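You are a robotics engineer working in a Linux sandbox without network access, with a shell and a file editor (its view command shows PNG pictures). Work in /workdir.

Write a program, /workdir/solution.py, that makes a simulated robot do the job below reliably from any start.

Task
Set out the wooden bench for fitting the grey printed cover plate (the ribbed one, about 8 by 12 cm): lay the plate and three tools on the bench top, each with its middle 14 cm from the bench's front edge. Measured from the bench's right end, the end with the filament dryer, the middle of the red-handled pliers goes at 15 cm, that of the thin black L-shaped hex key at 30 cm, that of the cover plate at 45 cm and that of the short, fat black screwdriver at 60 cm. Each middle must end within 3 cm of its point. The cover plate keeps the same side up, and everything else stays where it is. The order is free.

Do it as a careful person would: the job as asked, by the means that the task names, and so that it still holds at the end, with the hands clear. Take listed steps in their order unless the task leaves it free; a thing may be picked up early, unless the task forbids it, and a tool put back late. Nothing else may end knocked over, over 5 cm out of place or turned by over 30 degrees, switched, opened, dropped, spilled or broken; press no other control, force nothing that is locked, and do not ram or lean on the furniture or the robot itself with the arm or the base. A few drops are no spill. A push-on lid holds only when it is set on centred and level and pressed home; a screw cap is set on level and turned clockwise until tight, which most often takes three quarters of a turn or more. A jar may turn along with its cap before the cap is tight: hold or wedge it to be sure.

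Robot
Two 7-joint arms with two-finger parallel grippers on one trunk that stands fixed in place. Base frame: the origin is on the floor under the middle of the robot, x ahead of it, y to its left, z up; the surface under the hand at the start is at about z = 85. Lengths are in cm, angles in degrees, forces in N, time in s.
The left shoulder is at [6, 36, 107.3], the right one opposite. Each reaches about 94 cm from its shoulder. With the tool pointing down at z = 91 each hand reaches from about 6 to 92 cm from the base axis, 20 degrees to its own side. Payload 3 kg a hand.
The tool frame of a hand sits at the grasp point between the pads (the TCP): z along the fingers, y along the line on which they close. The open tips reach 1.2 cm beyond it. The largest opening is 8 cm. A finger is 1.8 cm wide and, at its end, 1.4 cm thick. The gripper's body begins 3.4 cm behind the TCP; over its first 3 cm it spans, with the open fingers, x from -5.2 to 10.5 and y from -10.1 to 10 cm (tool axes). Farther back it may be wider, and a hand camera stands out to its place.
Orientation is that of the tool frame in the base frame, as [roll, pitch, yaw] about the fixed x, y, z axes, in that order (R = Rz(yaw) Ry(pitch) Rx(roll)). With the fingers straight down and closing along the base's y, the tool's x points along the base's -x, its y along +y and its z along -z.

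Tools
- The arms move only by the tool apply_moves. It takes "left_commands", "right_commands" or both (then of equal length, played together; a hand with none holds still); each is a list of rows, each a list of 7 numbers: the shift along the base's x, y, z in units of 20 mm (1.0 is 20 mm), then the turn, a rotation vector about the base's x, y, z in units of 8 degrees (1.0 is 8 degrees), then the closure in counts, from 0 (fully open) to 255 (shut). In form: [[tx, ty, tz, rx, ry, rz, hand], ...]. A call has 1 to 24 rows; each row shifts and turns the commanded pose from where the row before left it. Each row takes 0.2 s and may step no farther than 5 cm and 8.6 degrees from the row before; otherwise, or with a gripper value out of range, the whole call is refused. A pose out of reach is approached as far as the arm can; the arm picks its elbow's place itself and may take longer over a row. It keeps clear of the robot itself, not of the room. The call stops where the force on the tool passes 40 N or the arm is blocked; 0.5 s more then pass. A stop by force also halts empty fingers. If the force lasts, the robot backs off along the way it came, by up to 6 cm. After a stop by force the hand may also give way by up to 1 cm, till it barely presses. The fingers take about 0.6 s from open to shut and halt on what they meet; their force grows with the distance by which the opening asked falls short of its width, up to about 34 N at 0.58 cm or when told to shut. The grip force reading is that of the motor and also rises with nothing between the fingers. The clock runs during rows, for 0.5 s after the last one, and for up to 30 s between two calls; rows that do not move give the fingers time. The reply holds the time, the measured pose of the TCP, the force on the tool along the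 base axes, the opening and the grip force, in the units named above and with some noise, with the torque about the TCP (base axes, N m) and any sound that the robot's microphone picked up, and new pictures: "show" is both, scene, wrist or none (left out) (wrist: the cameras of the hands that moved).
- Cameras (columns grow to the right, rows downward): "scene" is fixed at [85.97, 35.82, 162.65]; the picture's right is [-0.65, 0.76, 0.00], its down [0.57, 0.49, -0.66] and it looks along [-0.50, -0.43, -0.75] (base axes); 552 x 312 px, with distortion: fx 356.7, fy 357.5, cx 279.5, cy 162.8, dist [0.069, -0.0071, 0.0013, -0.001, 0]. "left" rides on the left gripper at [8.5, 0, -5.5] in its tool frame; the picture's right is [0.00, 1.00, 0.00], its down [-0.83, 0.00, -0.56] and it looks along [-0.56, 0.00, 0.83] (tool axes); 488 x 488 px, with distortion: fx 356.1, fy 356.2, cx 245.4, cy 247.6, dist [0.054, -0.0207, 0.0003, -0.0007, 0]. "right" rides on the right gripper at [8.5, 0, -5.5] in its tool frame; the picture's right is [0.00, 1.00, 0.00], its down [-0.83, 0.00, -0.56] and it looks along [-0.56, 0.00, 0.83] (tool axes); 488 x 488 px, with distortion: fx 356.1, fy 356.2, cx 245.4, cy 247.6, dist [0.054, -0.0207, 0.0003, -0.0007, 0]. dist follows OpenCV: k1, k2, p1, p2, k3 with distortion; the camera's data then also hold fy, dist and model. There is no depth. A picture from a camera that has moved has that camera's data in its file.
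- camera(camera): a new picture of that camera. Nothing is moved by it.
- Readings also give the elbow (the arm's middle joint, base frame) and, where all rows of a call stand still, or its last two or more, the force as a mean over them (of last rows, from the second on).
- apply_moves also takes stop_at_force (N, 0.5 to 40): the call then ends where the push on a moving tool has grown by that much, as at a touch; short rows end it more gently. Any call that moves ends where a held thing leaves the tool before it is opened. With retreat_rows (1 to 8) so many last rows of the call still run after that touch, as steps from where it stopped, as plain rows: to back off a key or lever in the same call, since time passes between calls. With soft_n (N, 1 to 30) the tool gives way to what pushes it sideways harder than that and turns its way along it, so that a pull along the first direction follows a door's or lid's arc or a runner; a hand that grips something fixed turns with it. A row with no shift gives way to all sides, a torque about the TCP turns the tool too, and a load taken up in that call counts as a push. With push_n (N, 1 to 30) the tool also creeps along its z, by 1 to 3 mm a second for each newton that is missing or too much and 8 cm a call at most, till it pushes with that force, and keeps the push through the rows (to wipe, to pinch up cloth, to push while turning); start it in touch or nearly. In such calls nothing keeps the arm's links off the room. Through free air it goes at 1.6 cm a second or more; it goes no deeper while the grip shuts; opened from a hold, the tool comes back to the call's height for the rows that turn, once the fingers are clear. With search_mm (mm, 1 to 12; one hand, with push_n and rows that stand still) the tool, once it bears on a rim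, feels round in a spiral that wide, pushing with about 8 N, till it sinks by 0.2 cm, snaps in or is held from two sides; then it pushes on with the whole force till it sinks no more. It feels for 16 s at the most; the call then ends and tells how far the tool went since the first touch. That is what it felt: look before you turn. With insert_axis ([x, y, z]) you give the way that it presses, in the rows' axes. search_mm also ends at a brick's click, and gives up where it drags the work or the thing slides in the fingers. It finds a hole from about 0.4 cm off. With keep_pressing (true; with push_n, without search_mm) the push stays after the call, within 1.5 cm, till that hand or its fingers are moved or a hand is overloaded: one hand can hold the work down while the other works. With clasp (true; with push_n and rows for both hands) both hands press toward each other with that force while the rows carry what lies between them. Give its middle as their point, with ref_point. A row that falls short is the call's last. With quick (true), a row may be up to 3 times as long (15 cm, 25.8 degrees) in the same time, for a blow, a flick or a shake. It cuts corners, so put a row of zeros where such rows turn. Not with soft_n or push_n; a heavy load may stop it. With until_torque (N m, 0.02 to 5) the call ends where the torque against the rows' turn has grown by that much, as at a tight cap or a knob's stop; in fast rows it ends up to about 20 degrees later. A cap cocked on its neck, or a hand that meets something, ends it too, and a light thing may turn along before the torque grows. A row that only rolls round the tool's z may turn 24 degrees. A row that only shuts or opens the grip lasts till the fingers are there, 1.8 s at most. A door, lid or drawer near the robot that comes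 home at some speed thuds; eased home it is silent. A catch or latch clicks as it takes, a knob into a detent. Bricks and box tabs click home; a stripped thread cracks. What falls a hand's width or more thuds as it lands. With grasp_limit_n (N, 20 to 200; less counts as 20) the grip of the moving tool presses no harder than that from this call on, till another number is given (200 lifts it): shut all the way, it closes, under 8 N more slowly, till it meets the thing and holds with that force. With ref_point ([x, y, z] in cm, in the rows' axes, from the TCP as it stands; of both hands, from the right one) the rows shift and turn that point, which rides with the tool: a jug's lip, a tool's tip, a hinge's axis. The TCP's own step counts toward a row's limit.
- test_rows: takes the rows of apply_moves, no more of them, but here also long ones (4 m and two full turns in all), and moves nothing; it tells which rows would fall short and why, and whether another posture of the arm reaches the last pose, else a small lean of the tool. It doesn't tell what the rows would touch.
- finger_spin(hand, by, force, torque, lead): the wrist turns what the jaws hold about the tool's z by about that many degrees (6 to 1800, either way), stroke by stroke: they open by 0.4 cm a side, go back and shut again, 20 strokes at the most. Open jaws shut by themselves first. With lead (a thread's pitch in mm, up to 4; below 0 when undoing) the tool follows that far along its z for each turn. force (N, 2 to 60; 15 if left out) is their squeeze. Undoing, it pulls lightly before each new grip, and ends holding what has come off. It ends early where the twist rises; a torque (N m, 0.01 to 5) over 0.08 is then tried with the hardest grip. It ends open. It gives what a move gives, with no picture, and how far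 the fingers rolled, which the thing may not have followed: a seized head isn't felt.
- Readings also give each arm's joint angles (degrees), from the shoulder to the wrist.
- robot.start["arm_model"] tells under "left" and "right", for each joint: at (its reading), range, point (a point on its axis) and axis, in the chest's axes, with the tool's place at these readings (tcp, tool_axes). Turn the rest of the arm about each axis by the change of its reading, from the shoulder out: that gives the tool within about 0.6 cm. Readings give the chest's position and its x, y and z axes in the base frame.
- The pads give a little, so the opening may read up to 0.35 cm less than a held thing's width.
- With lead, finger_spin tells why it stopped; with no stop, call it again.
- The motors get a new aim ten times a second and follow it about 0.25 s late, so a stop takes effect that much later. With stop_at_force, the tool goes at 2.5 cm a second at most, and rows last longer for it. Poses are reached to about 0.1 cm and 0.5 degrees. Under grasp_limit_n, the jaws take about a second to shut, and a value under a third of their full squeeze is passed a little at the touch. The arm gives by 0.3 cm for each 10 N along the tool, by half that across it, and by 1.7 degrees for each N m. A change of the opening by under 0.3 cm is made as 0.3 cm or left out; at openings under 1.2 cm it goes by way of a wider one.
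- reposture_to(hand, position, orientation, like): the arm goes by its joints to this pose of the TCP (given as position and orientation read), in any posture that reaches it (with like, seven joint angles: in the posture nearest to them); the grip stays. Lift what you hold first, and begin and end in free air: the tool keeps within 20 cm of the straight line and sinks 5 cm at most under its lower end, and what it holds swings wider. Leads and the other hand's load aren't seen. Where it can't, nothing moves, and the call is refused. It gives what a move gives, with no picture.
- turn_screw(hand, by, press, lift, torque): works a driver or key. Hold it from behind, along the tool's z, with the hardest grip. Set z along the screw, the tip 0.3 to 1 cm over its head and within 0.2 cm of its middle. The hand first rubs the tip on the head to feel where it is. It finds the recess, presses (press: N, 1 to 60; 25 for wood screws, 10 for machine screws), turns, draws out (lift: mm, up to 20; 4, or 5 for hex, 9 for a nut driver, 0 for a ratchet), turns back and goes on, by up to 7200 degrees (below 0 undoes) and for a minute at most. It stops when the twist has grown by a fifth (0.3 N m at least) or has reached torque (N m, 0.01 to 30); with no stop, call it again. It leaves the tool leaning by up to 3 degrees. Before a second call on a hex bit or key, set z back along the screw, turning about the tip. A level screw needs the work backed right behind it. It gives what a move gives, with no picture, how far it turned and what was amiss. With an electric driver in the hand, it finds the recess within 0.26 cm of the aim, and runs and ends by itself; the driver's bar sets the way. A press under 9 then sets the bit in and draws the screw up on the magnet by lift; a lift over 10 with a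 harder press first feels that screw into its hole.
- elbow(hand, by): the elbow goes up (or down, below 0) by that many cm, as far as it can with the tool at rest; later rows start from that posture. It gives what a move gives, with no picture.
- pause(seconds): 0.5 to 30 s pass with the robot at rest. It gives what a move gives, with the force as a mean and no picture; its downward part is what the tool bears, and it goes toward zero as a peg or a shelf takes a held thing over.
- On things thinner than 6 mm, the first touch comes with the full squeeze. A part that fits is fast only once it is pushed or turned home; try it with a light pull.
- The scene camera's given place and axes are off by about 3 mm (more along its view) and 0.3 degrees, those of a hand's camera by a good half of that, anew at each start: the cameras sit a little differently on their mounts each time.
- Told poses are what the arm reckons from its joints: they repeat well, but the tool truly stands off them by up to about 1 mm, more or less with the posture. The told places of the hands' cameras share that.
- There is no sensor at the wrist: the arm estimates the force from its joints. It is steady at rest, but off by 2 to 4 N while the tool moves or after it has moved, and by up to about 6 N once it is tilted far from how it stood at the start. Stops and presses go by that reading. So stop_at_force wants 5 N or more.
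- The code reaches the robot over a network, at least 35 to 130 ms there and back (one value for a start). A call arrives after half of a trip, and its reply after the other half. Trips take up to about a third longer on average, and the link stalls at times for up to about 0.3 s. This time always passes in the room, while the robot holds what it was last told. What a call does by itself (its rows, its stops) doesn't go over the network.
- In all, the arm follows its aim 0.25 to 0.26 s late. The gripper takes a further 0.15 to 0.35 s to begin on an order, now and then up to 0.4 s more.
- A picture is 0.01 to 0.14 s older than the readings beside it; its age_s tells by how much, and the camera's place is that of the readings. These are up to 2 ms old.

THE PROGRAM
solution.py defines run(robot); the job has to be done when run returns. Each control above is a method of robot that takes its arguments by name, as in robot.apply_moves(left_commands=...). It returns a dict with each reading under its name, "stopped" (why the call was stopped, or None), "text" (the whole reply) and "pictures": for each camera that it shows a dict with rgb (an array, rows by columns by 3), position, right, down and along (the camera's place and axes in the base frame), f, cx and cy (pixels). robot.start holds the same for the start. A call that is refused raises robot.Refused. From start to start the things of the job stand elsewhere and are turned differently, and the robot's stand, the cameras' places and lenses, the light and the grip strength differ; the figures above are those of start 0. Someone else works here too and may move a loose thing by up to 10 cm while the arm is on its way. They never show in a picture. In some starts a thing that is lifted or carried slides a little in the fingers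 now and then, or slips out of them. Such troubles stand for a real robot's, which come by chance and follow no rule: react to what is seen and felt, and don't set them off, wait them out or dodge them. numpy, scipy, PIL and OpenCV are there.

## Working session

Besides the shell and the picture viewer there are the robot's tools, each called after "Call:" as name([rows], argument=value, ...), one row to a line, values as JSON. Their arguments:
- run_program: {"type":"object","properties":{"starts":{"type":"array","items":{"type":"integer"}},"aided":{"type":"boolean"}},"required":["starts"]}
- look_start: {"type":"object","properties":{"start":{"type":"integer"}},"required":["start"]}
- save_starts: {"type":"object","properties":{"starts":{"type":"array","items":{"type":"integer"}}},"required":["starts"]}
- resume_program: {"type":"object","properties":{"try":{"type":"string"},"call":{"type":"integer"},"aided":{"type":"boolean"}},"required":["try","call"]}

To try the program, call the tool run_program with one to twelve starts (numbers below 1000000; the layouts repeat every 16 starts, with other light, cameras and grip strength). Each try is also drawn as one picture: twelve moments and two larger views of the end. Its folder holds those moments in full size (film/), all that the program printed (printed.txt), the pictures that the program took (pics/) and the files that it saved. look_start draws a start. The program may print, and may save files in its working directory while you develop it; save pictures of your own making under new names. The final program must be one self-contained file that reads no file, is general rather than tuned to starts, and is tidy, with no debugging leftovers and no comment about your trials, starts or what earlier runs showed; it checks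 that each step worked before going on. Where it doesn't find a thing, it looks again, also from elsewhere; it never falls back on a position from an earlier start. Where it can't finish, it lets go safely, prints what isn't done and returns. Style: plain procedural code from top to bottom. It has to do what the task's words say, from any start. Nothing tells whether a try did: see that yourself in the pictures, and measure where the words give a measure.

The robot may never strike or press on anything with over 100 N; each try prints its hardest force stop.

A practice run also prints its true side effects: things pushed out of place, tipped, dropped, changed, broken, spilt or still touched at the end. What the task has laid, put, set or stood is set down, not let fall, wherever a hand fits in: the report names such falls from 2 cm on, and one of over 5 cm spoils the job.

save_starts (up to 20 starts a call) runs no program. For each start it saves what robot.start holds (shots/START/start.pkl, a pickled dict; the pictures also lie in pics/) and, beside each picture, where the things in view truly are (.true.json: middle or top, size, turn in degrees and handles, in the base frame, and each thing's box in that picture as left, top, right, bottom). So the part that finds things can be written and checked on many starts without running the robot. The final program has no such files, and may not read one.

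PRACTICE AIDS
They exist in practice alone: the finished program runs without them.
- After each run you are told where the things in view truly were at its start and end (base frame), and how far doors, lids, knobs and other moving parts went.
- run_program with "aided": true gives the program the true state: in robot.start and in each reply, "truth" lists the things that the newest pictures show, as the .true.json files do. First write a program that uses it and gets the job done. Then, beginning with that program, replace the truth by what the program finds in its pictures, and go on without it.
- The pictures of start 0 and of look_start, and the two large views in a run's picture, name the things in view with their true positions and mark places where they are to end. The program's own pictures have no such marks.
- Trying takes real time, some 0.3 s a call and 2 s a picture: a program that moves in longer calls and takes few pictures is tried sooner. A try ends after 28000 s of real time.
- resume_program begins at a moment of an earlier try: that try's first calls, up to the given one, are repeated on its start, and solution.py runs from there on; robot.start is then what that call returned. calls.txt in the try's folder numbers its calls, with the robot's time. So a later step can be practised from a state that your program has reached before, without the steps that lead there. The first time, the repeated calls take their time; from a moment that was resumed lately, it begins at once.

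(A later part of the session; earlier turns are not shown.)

View /workdir/runs/029_start81/film.png

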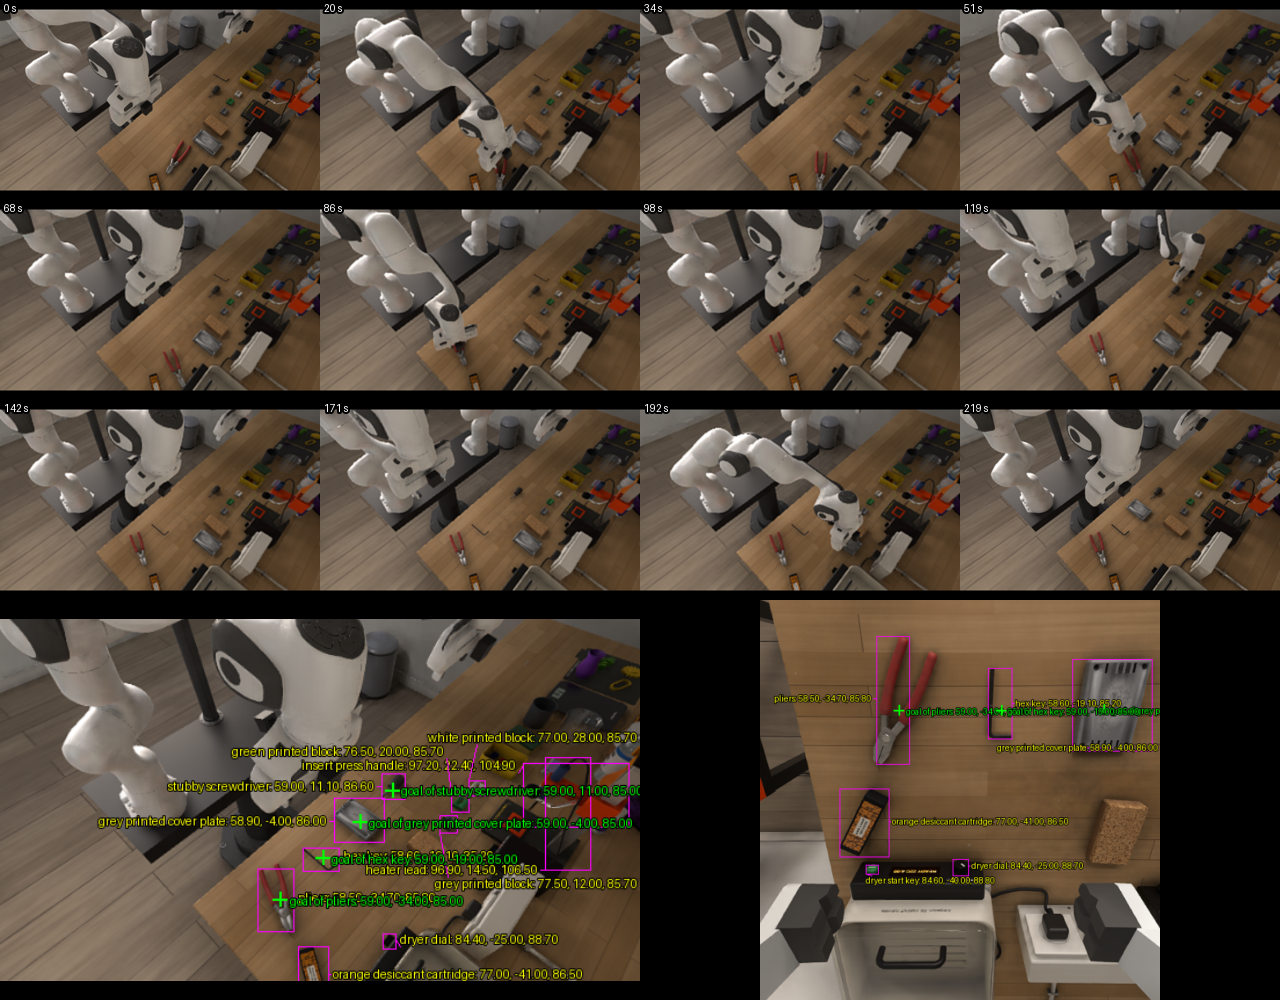

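View /workdir/runs/029_start77/film.png

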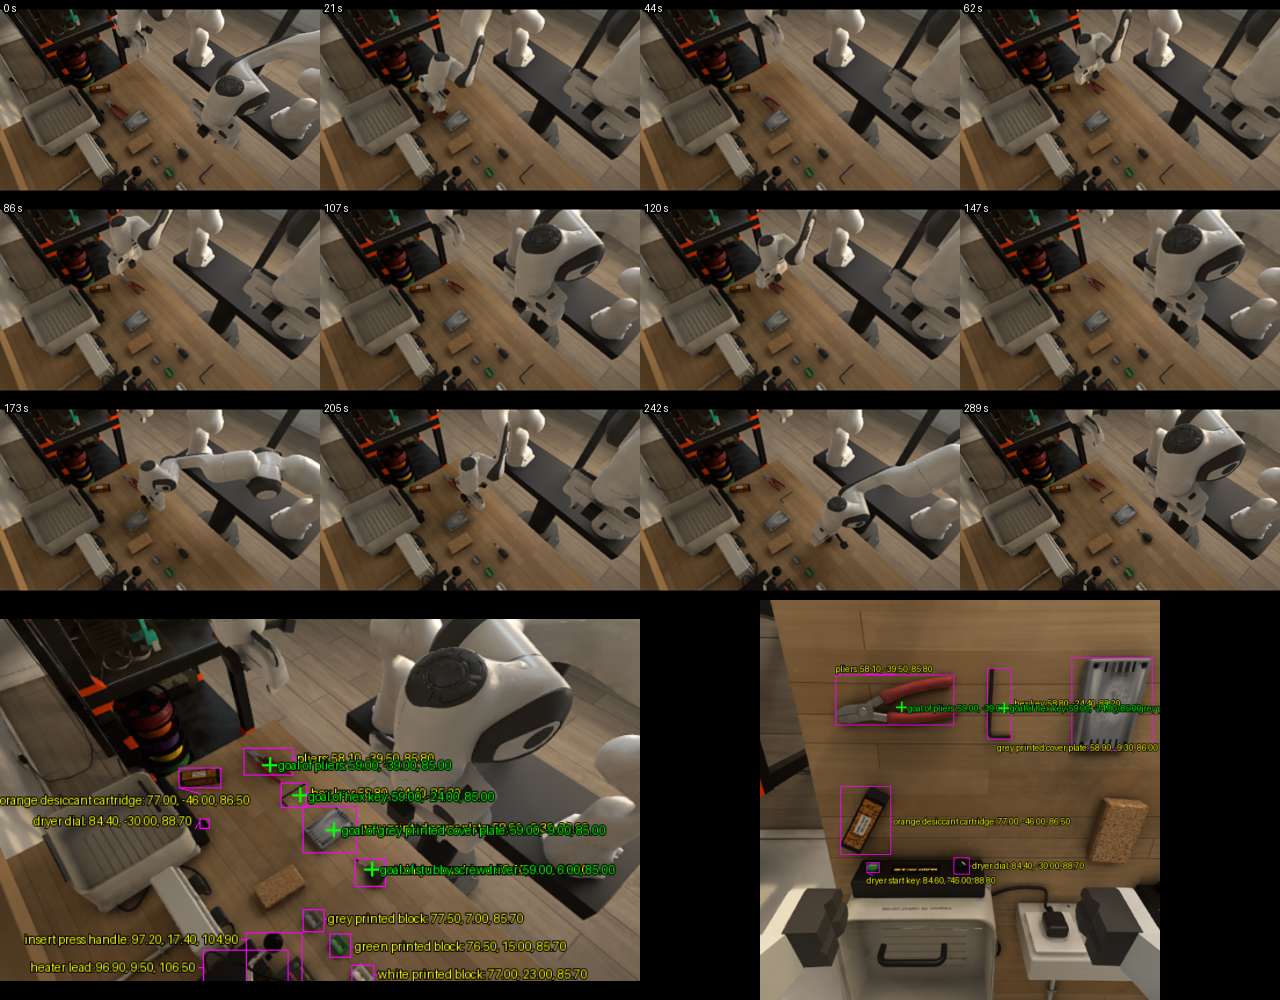

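Call:
run_program(starts=[84,85,86,87,98,99,100,101])

```text
start 84: the program ran to its end; ended at 194 s after 114 calls; force stops 0; side effects: none; picture: runs/030_start84/film.png
truly, at the start (base frame, cm): pliers middle [61.5, -21.7, 85.8], turned -82.0 degrees; finishing bench top top [58.0, 46.0, 85.0], turned -90.0 degrees; grey printed cover plate middle [61.7, -6.1, 86.0], turned 0.0 degrees; stubby screwdriver middle [55.4, 20.7, 86.6], turned -90.0 degrees; hex key middle [50.8, 35.8, 85.2], turned 0.0 degrees; insert press handle middle [82.2, 27.5, 104.9], slid to -0.0 (shut 0.0, open 6.0); heater lead middle [81.9, 19.5, 106.5]; brass insert of the green block middle [61.5, 25.0, 86.6], slid to 0.0 (shut 0.0, open 0.6); brass insert of the white block middle [62.0, 33.0, 86.6], slid to 0.0 (shut 0.0, open 0.6); orange desiccant cartridge middle [62.0, -36.0, 86.5], turned -30.0 degrees; dryer start key middle [69.6, -35.0, 88.8], slid to -0.0 (shut 0.0, open 0.3); dryer dial middle [69.4, -20.0, 88.7], turned to -35.0 degrees (shut -35.0, open 35.0); green printed block middle [61.5, 25.0, 85.7], turned -90.0 degrees; white printed block middle [62.0, 33.0, 85.7], turned -90.0 degrees; brass insert of the grey block middle [62.5, 17.0, 86.6], slid to 0.0 (shut 0.0, open 0.6); grey printed block middle [62.5, 17.0, 85.7], turned -90.0 degrees
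truly, at the end (base frame, cm): pliers middle [43.5, -29.6, 85.8], turned -80.0 degrees; finishing bench top top [58.0, 46.0, 85.0], turned -90.0 degrees; grey printed cover plate middle [43.9, 0.9, 86.0], turned 0.0 degrees; stubby screwdriver middle [43.9, 15.6, 86.6], turned -95.0 degrees; hex key middle [44.2, -14.1, 85.2], turned -1.0 degrees; heater lead middle [81.9, 19.5, 106.5]; brass insert of the green block middle [61.5, 25.0, 86.6], slid to 0.0 (shut 0.0, open 0.6); insert press handle middle [82.2, 27.5, 104.9], slid to -0.0 (shut 0.0, open 6.0); green printed block middle [61.5, 25.0, 85.7], turned -90.0 degrees; brass insert of the grey block middle [62.5, 17.0, 86.6], slid to 0.0 (shut 0.0, open 0.6); brass insert of the white block middle [62.0, 33.0, 86.6], slid to 0.0 (shut 0.0, open 0.6); grey printed block middle [62.5, 17.0, 85.7], turned -90.0 degrees; dryer dial middle [69.4, -20.0, 88.7], turned to -35.0 degrees (shut -35.0, open 35.0); white printed block middle [62.0, 33.0, 85.7], turned -90.0 degrees; orange desiccant cartridge middle [62.0, -36.0, 86.5], turned -30.0 degrees; dryer start key middle [69.6, -35.0, 88.8], slid to -0.0 (shut 0.0, open 0.3)
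truly, parts that move: insert press handle slides from 0 (shut) to 60 (open) mm: -0 at the start, -0 to -0 on the way, -0 at the end; brass insert of the green block slides from 0 (shut) to 6 (open) mm: 0 at the start, 0 to 0 on the way, 0 at the end; brass insert of the white block slides from 0 (shut) to 6 (open) mm: 0 at the start, 0 to 0 on the way, 0 at the end; dryer start key slides from 0 (shut) to 3 (open) mm: -0 at the start, -0 to -0 on the way, -0 at the end; dryer dial turns from -35 (shut) to 35 (open) degrees: -35 at the start, -35 to -35 on the way, -35 at the end; brass insert of the grey block slides from 0 (shut) to 6 (open) mm: 0 at the start, 0 to 0 on the way, 0 at the end; insert press switch turns from -35 (shut) to 35 (open) degrees: -35 at the start, -35 to -35 on the way, -35 at the end; dryer lid turns from 0 (shut) to 100 (open) degrees: -0 at the start, -0 to -0 on the way, -0 at the end
Done: pliers, last seen 0.7 cm from the goal.
Done: hex key, last seen 0.2 cm from the goal.
Done: screwdriver, last seen 0.3 cm from the goal.
Done: cover plate, last seen 0.2 cm from the goal.

start 85: the program ran to its end; ended at 206 s after 127 calls; force stops 0; side effects: none; picture: runs/030_start85/film.png
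truly, at the start (base frame, cm): pliers middle [79.5, -21.3, 85.8], turned -82.0 degrees; finishing bench top top [73.0, 46.0, 85.0], turned -90.0 degrees; grey printed cover plate middle [71.7, -3.2, 86.0], turned 0.0 degrees; stubby screwdriver middle [70.0, 22.3, 86.6], turned -90.0 degrees; hex key middle [55.0, 29.2, 85.2], turned 0.0 degrees; brass insert of the green block middle [76.5, 25.0, 86.6], slid to 0.0 (shut 0.0, open 0.6); green printed block middle [76.5, 25.0, 85.7], turned -90.0 degrees; brass insert of the grey block middle [77.5, 17.0, 86.6], slid to 0.0 (shut 0.0, open 0.6); brass insert of the white block middle [77.0, 33.0, 86.6], slid to 0.0 (shut 0.0, open 0.6); grey printed block middle [77.5, 17.0, 85.7], turned -90.0 degrees; white printed block middle [77.0, 33.0, 85.7], turned -90.0 degrees; sanding block middle [79.0, 6.0, 86.5], turned -5.0 degrees; heater lead middle [96.9, 19.5, 106.5]; insert press handle middle [97.2, 27.4, 104.9], slid to -0.0 (shut 0.0, open 6.0); support scrap middle [74.5, 47.3, 86.0], turned -97.0 degrees; insert press switch middle [90.2, 16.8, 87.3], turned to -35.0 degrees (shut -35.0, open 35.0)
truly, at the end (base frame, cm): pliers middle [58.5, -29.3, 85.8], turned -80.0 degrees; finishing bench top top [73.0, 46.0, 85.0], turned -90.0 degrees; grey printed cover plate middle [58.9, 1.1, 86.0], turned 0.0 degrees; stubby screwdriver middle [59.2, 16.1, 86.6], turned -90.0 degrees; hex key middle [59.2, -14.0, 85.2], turned 5.0 degrees; heater lead middle [96.9, 19.5, 106.5]; brass insert of the green block middle [76.5, 25.0, 86.6], slid to 0.0 (shut 0.0, open 0.6); insert press handle middle [97.2, 27.4, 104.9], slid to -0.0 (shut 0.0, open 6.0); green printed block middle [76.5, 25.0, 85.7], turned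 -90.0 degrees; brass insert of the grey block middle [77.5, 17.0, 86.6], slid to 0.0 (shut 0.0, open 0.6); brass insert of the white block middle [77.0, 33.0, 86.6], slid to 0.0 (shut 0.0, open 0.6); grey printed block middle [77.5, 17.0, 85.7], turned -90.0 degrees; dryer dial middle [84.4, -20.0, 88.7], turned to -35.0 degrees (shut -35.0, open 35.0); white printed block middle [77.0, 33.0, 85.7], turned -90.0 degrees; orange desiccant cartridge middle [77.0, -36.0, 86.5], turned -30.0 degrees; dryer start key middle [84.6, -35.0, 88.8], slid to -0.0 (shut 0.0, open 0.3)
truly, parts that move: brass insert of the green block slides from 0 (shut) to 6 (open) mm: 0 at the start, 0 to 0 on the way, 0 at the end; brass insert of the grey block slides from 0 (shut) to 6 (open) mm: 0 at the start, 0 to 0 on the way, 0 at the end; brass insert of the white block slides from 0 (shut) to 6 (open) mm: 0 at the start, 0 to 0 on the way, 0 at the end; insert press handle slides from 0 (shut) to 60 (open) mm: -0 at the start, -0 to -0 on the way, -0 at the end; insert press switch turns from -35 (shut) to 35 (open) degrees: -35 at the start, -35 to -35 on the way, -35 at the end; dryer dial turns from -35 (shut) to 35 (open) degrees: -35 at the start, -35 to -35 on the way, -35 at the end; dryer start key slides from 0 (shut) to 3 (open) mm: -0 at the start, -0 to -0 on the way, -0 at the end; dryer lid turns from 0 (shut) to 100 (open) degrees: -0 at the start, -0 to -0 on the way, -0 at the end
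No longer in the same place: hex key.
Attempt 1 at the hex key: the approach was broken off.
Done: pliers, last seen 0.5 cm from the goal.
Done: hex key, last seen 0.2 cm from the goal.
Done: screwdriver, last seen 0.1 cm from the goal.
Done: cover plate, last seen 0.4 cm from the goal.

start 86: the program ran to its end; ended at 182 s after 109 calls; force stops 0; side effects: none; picture: runs/030_start86/film.png
truly, at the start (base frame, cm): pliers middle [75.9, -19.0, 85.8], turned -82.0 degrees; finishing bench top top [73.0, 46.0, 85.0], turned -90.0 degrees; grey printed cover plate middle [81.2, -4.0, 86.0], turned 0.0 degrees; stubby screwdriver middle [67.2, 24.5, 86.6], turned -90.0 degrees; hex key middle [54.4, 35.1, 85.2], turned 0.0 degrees; dryer dial middle [84.4, -20.0, 88.7], turned to -35.0 degrees (shut -35.0, open 35.0); orange desiccant cartridge middle [77.0, -36.0, 86.5], turned -30.0 degrees; dryer start key middle [84.6, -35.0, 88.8], slid to -0.0 (shut 0.0, open 0.3); brass insert of the green block middle [76.5, 25.0, 86.6], slid to 0.0 (shut 0.0, open 0.6); brass insert of the white block middle [77.0, 33.0, 86.6], slid to 0.0 (shut 0.0, open 0.6); green printed block middle [76.5, 25.0, 85.7], turned -90.0 degrees; white printed block middle [77.0, 33.0, 85.7], turned -90.0 degrees; brass insert of the grey block middle [77.5, 17.0, 86.6], slid to 0.0 (shut 0.0, open 0.6); support scrap middle [74.5, 47.3, 86.0], turned -97.0 degrees; sanding block middle [79.0, 6.0, 86.5], turned -5.0 degrees; filament dryer plug middle [94.7, -4.0, 92.5], turned -90.0 degrees
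truly, at the end (base frame, cm): pliers middle [58.5, -28.5, 85.8], turned -89.0 degrees; finishing bench top top [73.0, 46.0, 85.0], turned -90.0 degrees; grey printed cover plate middle [58.8, 0.9, 86.0], turned 0.0 degrees; stubby screwdriver middle [59.1, 16.0, 86.6], turned -89.0 degrees; hex key middle [59.1, -13.9, 85.2], turned 0.0 degrees; heater lead middle [96.9, 19.5, 106.5]; brass insert of the green block middle [76.5, 25.0, 86.6], slid to 0.0 (shut 0.0, open 0.6); insert press handle middle [97.2, 27.5, 104.9], slid to -0.0 (shut 0.0, open 6.0); green printed block middle [76.5, 25.0, 85.7], turned -90.0 degrees; brass insert of the grey block middle [77.5, 17.0, 86.6], slid to 0.0 (shut 0.0, open 0.6); brass insert of the white block middle [77.0, 33.0, 86.6], slid to 0.0 (shut 0.0, open 0.6); grey printed block middle [77.5, 17.0, 85.7], turned -90.0 degrees; dryer dial middle [84.4, -20.0, 88.7], turned to -35.0 degrees (shut -35.0, open 35.0); white printed block middle [77.0, 33.0, 85.7], turned -90.0 degrees; orange desiccant cartridge middle [77.0, -36.0, 86.5], turned -30.0 degrees; dryer start key middle [84.6, -35.0, 88.8], slid to -0.0 (shut 0.0, open 0.3)
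truly, parts that move: dryer dial turns from -35 (shut) to 35 (open) degrees: -35 at the start, -35 to -35 on the way, -35 at the end; dryer start key slides from 0 (shut) to 3 (open) mm: -0 at the start, -0 to -0 on the way, -0 at the end; brass insert of the green block slides from 0 (shut) to 6 (open) mm: 0 at the start, 0 to 0 on the way, 0 at the end; brass insert of the white block slides from 0 (shut) to 6 (open) mm: 0 at the start, 0 to 0 on the way, 0 at the end; brass insert of the grey block slides from 0 (shut) to 6 (open) mm: 0 at the start, 0 to 0 on the way, 0 at the end; insert press handle slides from 0 (shut) to 60 (open) mm: -0 at the start, -0 to -0 on the way, -0 at the end; dryer lid turns from 0 (shut) to 100 (open) degrees: -0 at the start, -0 to -0 on the way, -0 at the end; insert press switch turns from -35 (shut) to 35 (open) degrees: -35 at the start, -35 to -35 on the way, -35 at the end
No longer in the same place: pliers.
Attempt 1 at the pliers: the approach was broken off.
Done: pliers, last seen 0.5 cm from the goal.
Done: hex key, last seen 0.2 cm from the goal.
Done: screwdriver, last seen 0.4 cm from the goal.
Done: cover plate, last seen 0.5 cm from the goal.

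start 87: the program ran to its end; ended at 214 s after 134 calls; force stops 0; side effects: none; picture: runs/030_start87/film.png
truly, at the start (base frame, cm): pliers middle [79.3, -31.3, 85.8], turned -82.0 degrees; finishing bench top top [73.0, 36.0, 85.0], turned -90.0 degrees; grey printed cover plate middle [71.7, -15.4, 86.0], turned 0.0 degrees; stubby screwdriver middle [67.8, 13.6, 86.6], turned -90.0 degrees; hex key middle [58.0, 22.8, 85.2], turned 0.0 degrees; brass insert of the white block middle [77.0, 23.0, 86.6], slid to 0.0 (shut 0.0, open 0.6); brass insert of the green block middle [76.5, 15.0, 86.6], slid to 0.0 (shut 0.0, open 0.6); white printed block middle [77.0, 23.0, 85.7], turned -90.0 degrees; green printed block middle [76.5, 15.0, 85.7], turned -90.0 degrees; brass insert of the grey block middle [77.5, 7.0, 86.6], slid to 0.0 (shut 0.0, open 0.6); grey printed block middle [77.5, 7.0, 85.7], turned -90.0 degrees; support scrap middle [74.5, 37.3, 86.0], turned -97.0 degrees; yellow scrap tray middle [77.5, 36.5, 87.0], turned 0.0 degrees; support scrap middle [77.5, 36.5, 86.0], turned -88.0 degrees; dryer dial middle [84.4, -30.0, 88.7], turned to -35.0 degrees (shut -35.0, open 35.0); orange desiccant cartridge middle [77.0, -46.0, 86.5], turned -30.0 degrees
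truly, at the end (base frame, cm): pliers middle [58.0, -39.2, 85.8], turned -81.0 degrees; finishing bench top top [73.0, 36.0, 85.0], turned -90.0 degrees; grey printed cover plate middle [59.0, -8.8, 86.0], turned 0.0 degrees; stubby screwdriver middle [58.8, 5.8, 86.6], turned -88.0 degrees; hex key middle [58.8, -23.3, 85.2], turned 3.0 degrees; brass insert of the green block middle [76.5, 15.0, 86.6], slid to 0.0 (shut 0.0, open 0.6); heater lead middle [96.9, 9.5, 106.5]; green printed block middle [76.5, 15.0, 85.7], turned -90.0 degrees; insert press handle middle [97.2, 17.5, 104.9], slid to -0.0 (shut 0.0, open 6.0); brass insert of the grey block middle [77.5, 7.0, 86.6], slid to 0.0 (shut 0.0, open 0.6); brass insert of the white block middle [77.0, 23.0, 86.6], slid to 0.0 (shut 0.0, open 0.6); grey printed block middle [77.5, 7.0, 85.7], turned -90.0 degrees; white printed block middle [77.0, 23.0, 85.7], turned -90.0 degrees; dryer dial middle [84.4, -30.0, 88.7], turned to -35.0 degrees (shut -35.0, open 35.0); orange desiccant cartridge middle [77.0, -46.0, 86.5], turned -30.0 degrees; dryer start key middle [84.6, -45.0, 88.8], slid to -0.0 (shut 0.0, open 0.3)
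truly, parts that move: brass insert of the white block slides from 0 (shut) to 6 (open) mm: 0 at the start, 0 to 0 on the way, 0 at the end; brass insert of the green block slides from 0 (shut) to 6 (open) mm: 0 at the start, 0 to 0 on the way, 0 at the end; brass insert of the grey block slides from 0 (shut) to 6 (open) mm: 0 at the start, 0 to 0 on the way, 0 at the end; dryer dial turns from -35 (shut) to 35 (open) degrees: -35 at the start, -35 to -35 on the way, -35 at the end; insert press handle slides from 0 (shut) to 60 (open) mm: -0 at the start, -0 to -0 on the way, -0 at the end; dryer start key slides from 0 (shut) to 3 (open) mm: -0 at the start, -0 to -0 on the way, -0 at the end; dryer lid turns from 0 (shut) to 100 (open) degrees: -0 at the start, -0 to -0 on the way, -0 at the end; insert press switch turns from -35 (shut) to 35 (open) degrees: -35 at the start, -35 to -35 on the way, -35 at the end
Attempt 2 at the hex key: slipped out of the fingers.
Done: pliers, last seen 0.5 cm from the goal.
Done: hex key, last seen 0.6 cm from the goal.
Done: screwdriver, last seen 0.2 cm from the goal.
Done: cover plate, last seen 0.3 cm from the goal.

start 98: the program ran to its end; ended at 190 s after 112 calls; force stops 0; side effects: none; picture: runs/030_start98/film.png
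truly, at the start (base frame, cm): pliers middle [76.8, -20.2, 85.8], turned -82.0 degrees; finishing bench top top [73.0, 46.0, 85.0], turned -90.0 degrees; grey printed cover plate middle [71.3, -3.8, 86.0], turned 0.0 degrees; stubby screwdriver middle [69.1, 10.9, 86.6], turned -90.0 degrees; hex key middle [53.1, 28.0, 85.2], turned 0.0 degrees; orange desiccant cartridge middle [77.0, -36.0, 86.5], turned -30.0 degrees; dryer dial middle [84.4, -20.0, 88.7], turned to -35.0 degrees (shut -35.0, open 35.0); dryer start key middle [84.6, -35.0, 88.8], slid to -0.0 (shut 0.0, open 0.3); dryer lid middle [100.6, -27.1, 98.2], turned to -0.0 degrees (shut 0.0, open 100.0); brass insert of the green block middle [76.5, 25.0, 86.6], slid to 0.0 (shut 0.0, open 0.6); green printed block middle [76.5, 25.0, 85.7], turned -90.0 degrees; brass insert of the white block middle [77.0, 33.0, 86.6], slid to 0.0 (shut 0.0, open 0.6); brass insert of the grey block middle [77.5, 17.0, 86.6], slid to 0.0 (shut 0.0, open 0.6); white printed block middle [77.0, 33.0, 85.7], turned -90.0 degrees; filament dryer middle [99.3, -27.1, 90.7], turned -90.0 degrees; filament dryer plug middle [94.7, -4.0, 92.5], turned -90.0 degrees
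truly, at the end (base frame, cm): pliers middle [58.1, -29.0, 85.8], turned -80.0 degrees; finishing bench top top [73.0, 46.0, 85.0], turned -90.0 degrees; grey printed cover plate middle [58.8, 1.1, 86.0], turned 0.0 degrees; stubby screwdriver middle [59.1, 16.0, 86.6], turned -90.0 degrees; hex key middle [58.8, -13.9, 85.2], turned 0.0 degrees; heater lead middle [96.9, 19.5, 106.5]; brass insert of the green block middle [76.5, 25.0, 86.6], slid to 0.0 (shut 0.0, open 0.6); insert press handle middle [97.2, 27.4, 104.9], slid to -0.0 (shut 0.0, open 6.0); green printed block middle [76.5, 25.0, 85.7], turned -90.0 degrees; brass insert of the grey block middle [77.5, 17.0, 86.6], slid to 0.0 (shut 0.0, open 0.6); brass insert of the white block middle [77.0, 33.0, 86.6], slid to 0.0 (shut 0.0, open 0.6); grey printed block middle [77.5, 17.0, 85.7], turned -90.0 degrees; dryer dial middle [84.4, -20.0, 88.7], turned to -35.0 degrees (shut -35.0, open 35.0); white printed block middle [77.0, 33.0, 85.7], turned -90.0 degrees; orange desiccant cartridge middle [77.0, -36.0, 86.5], turned -30.0 degrees; dryer start key middle [84.6, -35.0, 88.8], slid to -0.0 (shut 0.0, open 0.3)
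truly, parts that move: dryer dial turns from -35 (shut) to 35 (open) degrees: -35 at the start, -35 to -35 on the way, -35 at the end; dryer start key slides from 0 (shut) to 3 (open) mm: -0 at the start, -0 to -0 on the way, -0 at the end; dryer lid turns from 0 (shut) to 100 (open) degrees: -0 at the start, -0 to -0 on the way, -0 at the end; brass insert of the green block slides from 0 (shut) to 6 (open) mm: 0 at the start, 0 to 0 on the way, 0 at the end; brass insert of the white block slides from 0 (shut) to 6 (open) mm: 0 at the start, 0 to 0 on the way, 0 at the end; brass insert of the grey block slides from 0 (shut) to 6 (open) mm: 0 at the start, 0 to 0 on the way, 0 at the end; insert press handle slides from 0 (shut) to 60 (open) mm: -0 at the start, -0 to -0 on the way, -0 at the end; insert press switch turns from -35 (shut) to 35 (open) degrees: -35 at the start, -35 to -35 on the way, -35 at the end
Done: pliers, last seen 0.1 cm from the goal.
Done: hex key, last seen 0.1 cm from the goal.
Done: screwdriver, last seen 0.5 cm from the goal.
Done: cover plate, last seen 0.4 cm from the goal.

start 99: the program ran to its end; ended at 225 s after 136 calls; force stops 0; side effects: none; picture: runs/030_start99/film.png
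truly, at the start (base frame, cm): pliers middle [83.9, -25.6, 85.8], turned -82.0 degrees; finishing bench top top [78.0, 41.0, 85.0], turned -90.0 degrees; grey printed cover plate middle [85.8, -9.1, 86.0], turned 0.0 degrees; stubby screwdriver middle [75.1, 17.9, 86.6], turned -90.0 degrees; hex key middle [72.2, 32.9, 85.2], turned 0.0 degrees; orange desiccant cartridge middle [82.0, -41.0, 86.5], turned -30.0 degrees; brass insert of the green block middle [81.5, 20.0, 86.6], slid to 0.0 (shut 0.0, open 0.6); brass insert of the grey block middle [82.5, 12.0, 86.6], slid to 0.0 (shut 0.0, open 0.6); green printed block middle [81.5, 20.0, 85.7], turned -90.0 degrees; grey printed block middle [82.5, 12.0, 85.7], turned -90.0 degrees; dryer dial middle [89.4, -25.0, 88.7], turned to -35.0 degrees (shut -35.0, open 35.0); brass insert of the white block middle [82.0, 28.0, 86.6], slid to 0.0 (shut 0.0, open 0.6); white printed block middle [82.0, 28.0, 85.7], turned -90.0 degrees; sanding block middle [84.0, 1.0, 86.5], turned -5.0 degrees; dryer start key middle [89.6, -40.0, 88.8], slid to -0.0 (shut 0.0, open 0.3)
truly, at the end (base frame, cm): pliers middle [63.2, -34.1, 85.8], turned -81.0 degrees; finishing bench top top [78.0, 41.0, 85.0], turned -90.0 degrees; grey printed cover plate middle [63.8, -4.1, 86.0], turned 0.0 degrees; stubby screwdriver middle [64.0, 10.8, 86.6], turned -91.0 degrees; hex key middle [64.0, -19.1, 85.2], turned 0.0 degrees; heater lead middle [101.9, 14.5, 106.5]; brass insert of the green block middle [81.5, 20.0, 86.6], slid to 0.0 (shut 0.0, open 0.6); insert press handle middle [102.2, 22.4, 104.9], slid to -0.0 (shut 0.0, open 6.0); green printed block middle [81.5, 20.0, 85.7], turned -90.0 degrees; brass insert of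 the grey block middle [82.5, 12.0, 86.6], slid to 0.0 (shut 0.0, open 0.6); brass insert of the white block middle [82.0, 28.0, 86.6], slid to 0.0 (shut 0.0, open 0.6); grey printed block middle [82.5, 12.0, 85.7], turned -90.0 degrees; dryer dial middle [89.4, -25.0, 88.7], turned to -35.0 degrees (shut -35.0, open 35.0); white printed block middle [82.0, 28.0, 85.7], turned -90.0 degrees; orange desiccant cartridge middle [82.0, -41.0, 86.5], turned -30.0 degrees; dryer start key middle [89.6, -40.0, 88.8], slid to -0.0 (shut 0.0, open 0.3)
truly, parts that move: brass insert of the green block slides from 0 (shut) to 6 (open) mm: 0 at the start, 0 to 0 on the way, 0 at the end; brass insert of the grey block slides from 0 (shut) to 6 (open) mm: 0 at the start, 0 to 0 on the way, 0 at the end; dryer dial turns from -35 (shut) to 35 (open) degrees: -35 at the start, -35 to -35 on the way, -35 at the end; brass insert of the white block slides from 0 (shut) to 6 (open) mm: 0 at the start, 0 to 0 on the way, 0 at the end; dryer start key slides from 0 (shut) to 3 (open) mm: -0 at the start, -0 to -0 on the way, -0 at the end; insert press handle slides from 0 (shut) to 60 (open) mm: -0 at the start, -0 to -0 on the way, -0 at the end; dryer lid turns from 0 (shut) to 100 (open) degrees: -0 at the start, -0 to -0 on the way, -0 at the end; insert press switch turns from -35 (shut) to 35 (open) degrees: -35 at the start, -35 to -35 on the way, -35 at the end
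Done: pliers, last seen 0.1 cm from the goal.
Done: hex key, last seen 0.1 cm from the goal.
Done: screwdriver, last seen 0.7 cm from the goal.
Done: cover plate, last seen 0.4 cm from the goal.

start 100: the program ran to its end; ended at 296 s after 180 calls; force stops 0; side effects: none; picture: runs/030_start100/film.png
truly, at the start (base frame, cm): pliers middle [61.5, -21.7, 85.8], turned -82.0 degrees; finishing bench top top [58.0, 46.0, 85.0], turned -90.0 degrees; grey printed cover plate middle [61.7, -6.1, 86.0], turned 0.0 degrees; stubby screwdriver middle [55.4, 20.7, 86.6], turned -90.0 degrees; hex key middle [50.8, 35.8, 85.2], turned 0.0 degrees; dryer dial middle [69.4, -20.0, 88.7], turned to -35.0 degrees (shut -35.0, open 35.0); orange desiccant cartridge middle [62.0, -36.0, 86.5], turned -30.0 degrees; brass insert of the green block middle [61.5, 25.0, 86.6], slid to 0.0 (shut 0.0, open 0.6); brass insert of the white block middle [62.0, 33.0, 86.6], slid to 0.0 (shut 0.0, open 0.6); insert press handle middle [82.2, 27.4, 104.9], slid to -0.0 (shut 0.0, open 6.0); green printed block middle [61.5, 25.0, 85.7], turned -90.0 degrees; white printed block middle [62.0, 33.0, 85.7], turned -90.0 degrees; heater lead middle [81.9, 19.5, 106.5]; dryer start key middle [69.6, -35.0, 88.8], slid to -0.0 (shut 0.0, open 0.3); brass insert of the grey block middle [62.5, 17.0, 86.6], slid to 0.0 (shut 0.0, open 0.6); grey printed block middle [62.5, 17.0, 85.7], turned -90.0 degrees
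truly, at the end (base frame, cm): pliers middle [43.1, -29.3, 85.8], turned -81.0 degrees; finishing bench top top [58.0, 46.0, 85.0], turned -90.0 degrees; grey printed cover plate middle [43.9, 1.0, 86.0], turned 0.0 degrees; stubby screwdriver middle [44.1, 15.8, 86.6], turned -88.0 degrees; hex key middle [44.0, -14.4, 85.2], turned 3.0 degrees; heater lead middle [81.9, 19.5, 106.5]; brass insert of the green block middle [61.5, 25.0, 86.6], slid to 0.0 (shut 0.0, open 0.6); insert press handle middle [82.2, 27.4, 104.9], slid to -0.0 (shut 0.0, open 6.0); green printed block middle [61.5, 25.0, 85.7], turned -90.0 degrees; brass insert of the grey block middle [62.5, 17.0, 86.6], slid to 0.0 (shut 0.0, open 0.6); brass insert of the white block middle [62.0, 33.0, 86.6], slid to 0.0 (shut 0.0, open 0.6); dryer dial middle [69.4, -20.0, 88.7], turned to -35.0 degrees (shut -35.0, open 35.0); grey printed block middle [62.5, 17.0, 85.7], turned -90.0 degrees; white printed block middle [62.0, 33.0, 85.7], turned -90.0 degrees; orange desiccant cartridge middle [62.0, -36.0, 86.5], turned -30.0 degrees; dryer start key middle [69.6, -35.0, 88.8], slid to -0.0 (shut 0.0, open 0.3)
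truly, parts that move: dryer dial turns from -35 (shut) to 35 (open) degrees: -35 at the start, -35 to -35 on the way, -35 at the end; brass insert of the green block slides from 0 (shut) to 6 (open) mm: 0 at the start, 0 to 0 on the way, 0 at the end; brass insert of the white block slides from 0 (shut) to 6 (open) mm: 0 at the start, 0 to 0 on the way, 0 at the end; insert press handle slides from 0 (shut) to 60 (open) mm: -0 at the start, -0 to -0 on the way, -0 at the end; dryer start key slides from 0 (shut) to 3 (open) mm: -0 at the start, -0 to -0 on the way, -0 at the end; brass insert of the grey block slides from 0 (shut) to 6 (open) mm: 0 at the start, 0 to 0 on the way, 0 at the end; dryer lid turns from 0 (shut) to 100 (open) degrees: -0 at the start, -0 to -0 on the way, -0 at the end; insert press switch turns from -35 (shut) to 35 (open) degrees: -35 at the start, -35 to -35 on the way, -35 at the end
Attempt 1 at the hex key: slipped out of the fingers.
Attempt 2 at the hex key: slipped out of the fingers.
Done: pliers, last seen 0.3 cm from the goal.
Done: hex key, last seen 0.4 cm from the goal.
Done: screwdriver, last seen 0.0 cm from the goal.
Done: cover plate, last seen 0.1 cm from the goal.

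start 101: the program ran to its end; ended at 187 s after 112 calls; force stops 0; side effects: none; picture: runs/030_start101/film.png
truly, at the start (base frame, cm): pliers middle [79.5, -21.3, 85.8], turned -82.0 degrees; finishing bench top top [73.0, 46.0, 85.0], turned -90.0 degrees; grey printed cover plate middle [71.7, -3.2, 86.0], turned 0.0 degrees; stubby screwdriver middle [70.0, 22.3, 86.6], turned -90.0 degrees; hex key middle [55.0, 29.2, 85.2], turned 0.0 degrees; orange desiccant cartridge middle [77.0, -36.0, 86.5], turned -30.0 degrees; dryer dial middle [84.4, -20.0, 88.7], turned to -35.0 degrees (shut -35.0, open 35.0); dryer start key middle [84.6, -35.0, 88.8], slid to -0.0 (shut 0.0, open 0.3); brass insert of the white block middle [77.0, 33.0, 86.6], slid to 0.0 (shut 0.0, open 0.6); brass insert of the green block middle [76.5, 25.0, 86.6], slid to 0.0 (shut 0.0, open 0.6); white printed block middle [77.0, 33.0, 85.7], turned -90.0 degrees; green printed block middle [76.5, 25.0, 85.7], turned -90.0 degrees; dryer lid middle [100.6, -27.1, 98.2], turned to -0.0 degrees (shut 0.0, open 100.0); brass insert of the grey block middle [77.5, 17.0, 86.6], slid to 0.0 (shut 0.0, open 0.6); support scrap middle [74.5, 47.3, 86.0], turned -97.0 degrees; grey printed block middle [77.5, 17.0, 85.7], turned -90.0 degrees
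truly, at the end (base frame, cm): pliers middle [58.2, -29.1, 85.8], turned -81.0 degrees; finishing bench top top [73.0, 46.0, 85.0], turned -90.0 degrees; grey printed cover plate middle [58.9, 1.0, 86.0], turned 0.0 degrees; stubby screwdriver middle [59.0, 16.1, 86.6], turned -91.0 degrees; hex key middle [59.0, -14.0, 85.2], turned 0.0 degrees; brass insert of the green block middle [76.5, 25.0, 86.6], slid to 0.0 (shut 0.0, open 0.6); heater lead middle [96.9, 19.5, 106.5]; green printed block middle [76.5, 25.0, 85.7], turned -90.0 degrees; insert press handle middle [97.2, 27.4, 104.9], slid to -0.0 (shut 0.0, open 6.0); brass insert of the grey block middle [77.5, 17.0, 86.6], slid to 0.0 (shut 0.0, open 0.6); brass insert of the white block middle [77.0, 33.0, 86.6], slid to 0.0 (shut 0.0, open 0.6); grey printed block middle [77.5, 17.0, 85.7], turned -90.0 degrees; white printed block middle [77.0, 33.0, 85.7], turned -90.0 degrees; dryer dial middle [84.4, -20.0, 88.7], turned to -35.0 degrees (shut -35.0, open 35.0); orange desiccant cartridge middle [77.0, -36.0, 86.5], turned -30.0 degrees; dryer start key middle [84.6, -35.0, 88.8], slid to -0.0 (shut 0.0, open 0.3)
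truly, parts that move: dryer dial turns from -35 (shut) to 35 (open) degrees: -35 at the start, -35 to -35 on the way, -35 at the end; dryer start key slides from 0 (shut) to 3 (open) mm: -0 at the start, -0 to -0 on the way, -0 at the end; brass insert of the white block slides from 0 (shut) to 6 (open) mm: 0 at the start, 0 to 0 on the way, 0 at the end; brass insert of the green block slides from 0 (shut) to 6 (open) mm: 0 at the start, 0 to 0 on the way, 0 at the end; dryer lid turns from 0 (shut) to 100 (open) degrees: -0 at the start, -0 to -0 on the way, -0 at the end; brass insert of the grey block slides from 0 (shut) to 6 (open) mm: 0 at the start, 0 to 0 on the way, 0 at the end; insert press handle slides from 0 (shut) to 60 (open) mm: -0 at the start, -0 to -0 on the way, -0 at the end; insert press switch turns from -35 (shut) to 35 (open) degrees: -35 at the start, -35 to -35 on the way, -35 at the end
Done: pliers, last seen 0.1 cm from the goal.
Done: hex key, last seen 0.2 cm from the goal.
Done: screwdriver, last seen 0.2 cm from the goal.
Done: cover plate, last seen 0.3 cm from the goal.
```

```bash
cd /workdir && md5sum solution.py runs/029_start81/solution.py runs/030_start100/solution.py && python - <<'E'
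import numpy as np
D={84:[(58,46),(43.5,-29.6),(44.2,-14.1),(43.9,0.9),(43.9,15.6)],
85:[(73,46),(58.5,-29.3),(59.2,-14.0),(58.9,1.1),(59.2,16.1)],
86:[(73,46),(58.5,-28.5),(59.1,-13.9),(58.8,0.9),(59.1,16.0)],
87:[(73,36),(58.0,-39.2),(58.8,-23.3),(59.0,-8.8),(58.8,5.8)],
98:[(73,46),(58.1,-29.0),(58.8,-13.9),(58.8,1.1),(59.1,16.0)],
99:[(78,41),(63.2,-34.1),(64.0,-19.1),(63.8,-4.1),(64.0,10.8)],
100:[(58,46),(43.1,-29.3),(44.0,-14.4),(43.9,1.0),(44.1,15.8)],
101:[(73,46),(58.2,-29.1),(59.0,-14.0),(58.9,1.0),(59.0,16.1)]}
for s,r in D.items():
    c=np.array(r[0])-[28,90]
    print(s,[round(float(np.linalg.norm(np.array(p)-c-[14,v])),1) for p,v in zip(r[1:],(15,30,45,60))])
E
grep -H -E "Attempt|Not done" runs/029_start*/printed.txt runs/030_start*/printed.txt
```

```text
bc4a24fedd9a3cfcd261c440a354b3f7  solution.py
bc4a24fedd9a3cfcd261c440a354b3f7  runs/029_start81/solution.py
bc4a24fedd9a3cfcd261c440a354b3f7  runs/030_start100/solution.py
84 [0.8, 0.2, 0.1, 0.4]
85 [0.6, 0.2, 0.1, 0.2]
86 [0.7, 0.1, 0.2, 0.1]
87 [1.0, 0.7, 0.2, 0.3]
98 [0.9, 0.2, 0.2, 0.1]
99 [0.8, 0.1, 0.2, 0.2]
100 [0.9, 0.4, 0.1, 0.2]
101 [0.8, 0.0, 0.1, 0.1]
runs/029_start73/printed.txt:Attempt 2 at the pliers: slipped out of the fingers.
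runs/029_start77/printed.txt:Attempt 2 at the pliers: slipped out of the fingers.
runs/029_start77/printed.txt:Attempt 3 at the pliers: slipped out of the fingers.
runs/029_start81/printed.txt:Attempt 1 at the pliers: the approach was broken off.
runs/030_start100/printed.txt:Attempt 1 at the hex key: slipped out of the fingers.
runs/030_start100/printed.txt:Attempt 2 at the hex key: slipped out of the fingers.
runs/030_start85/printed.txt:Attempt 1 at the hex key: the approach was broken off.
runs/030_start86/printed.txt:Attempt 1 at the pliers: the approach was broken off.
runs/030_start87/printed.txt:Attempt 2 at the hex key: slipped out of the fingers.
```

View /workdir/runs/030_start100/film.png

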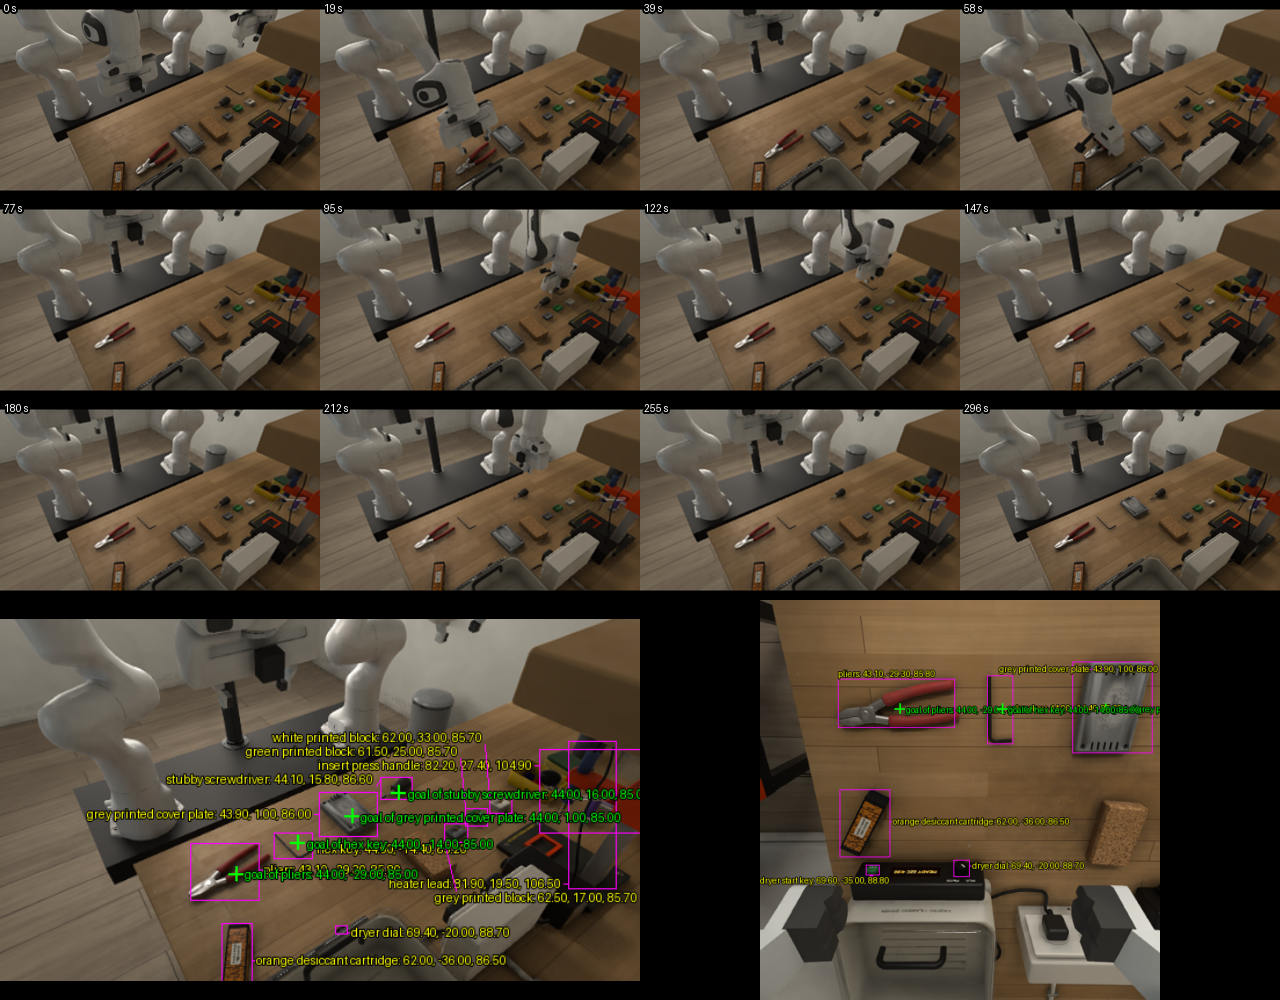

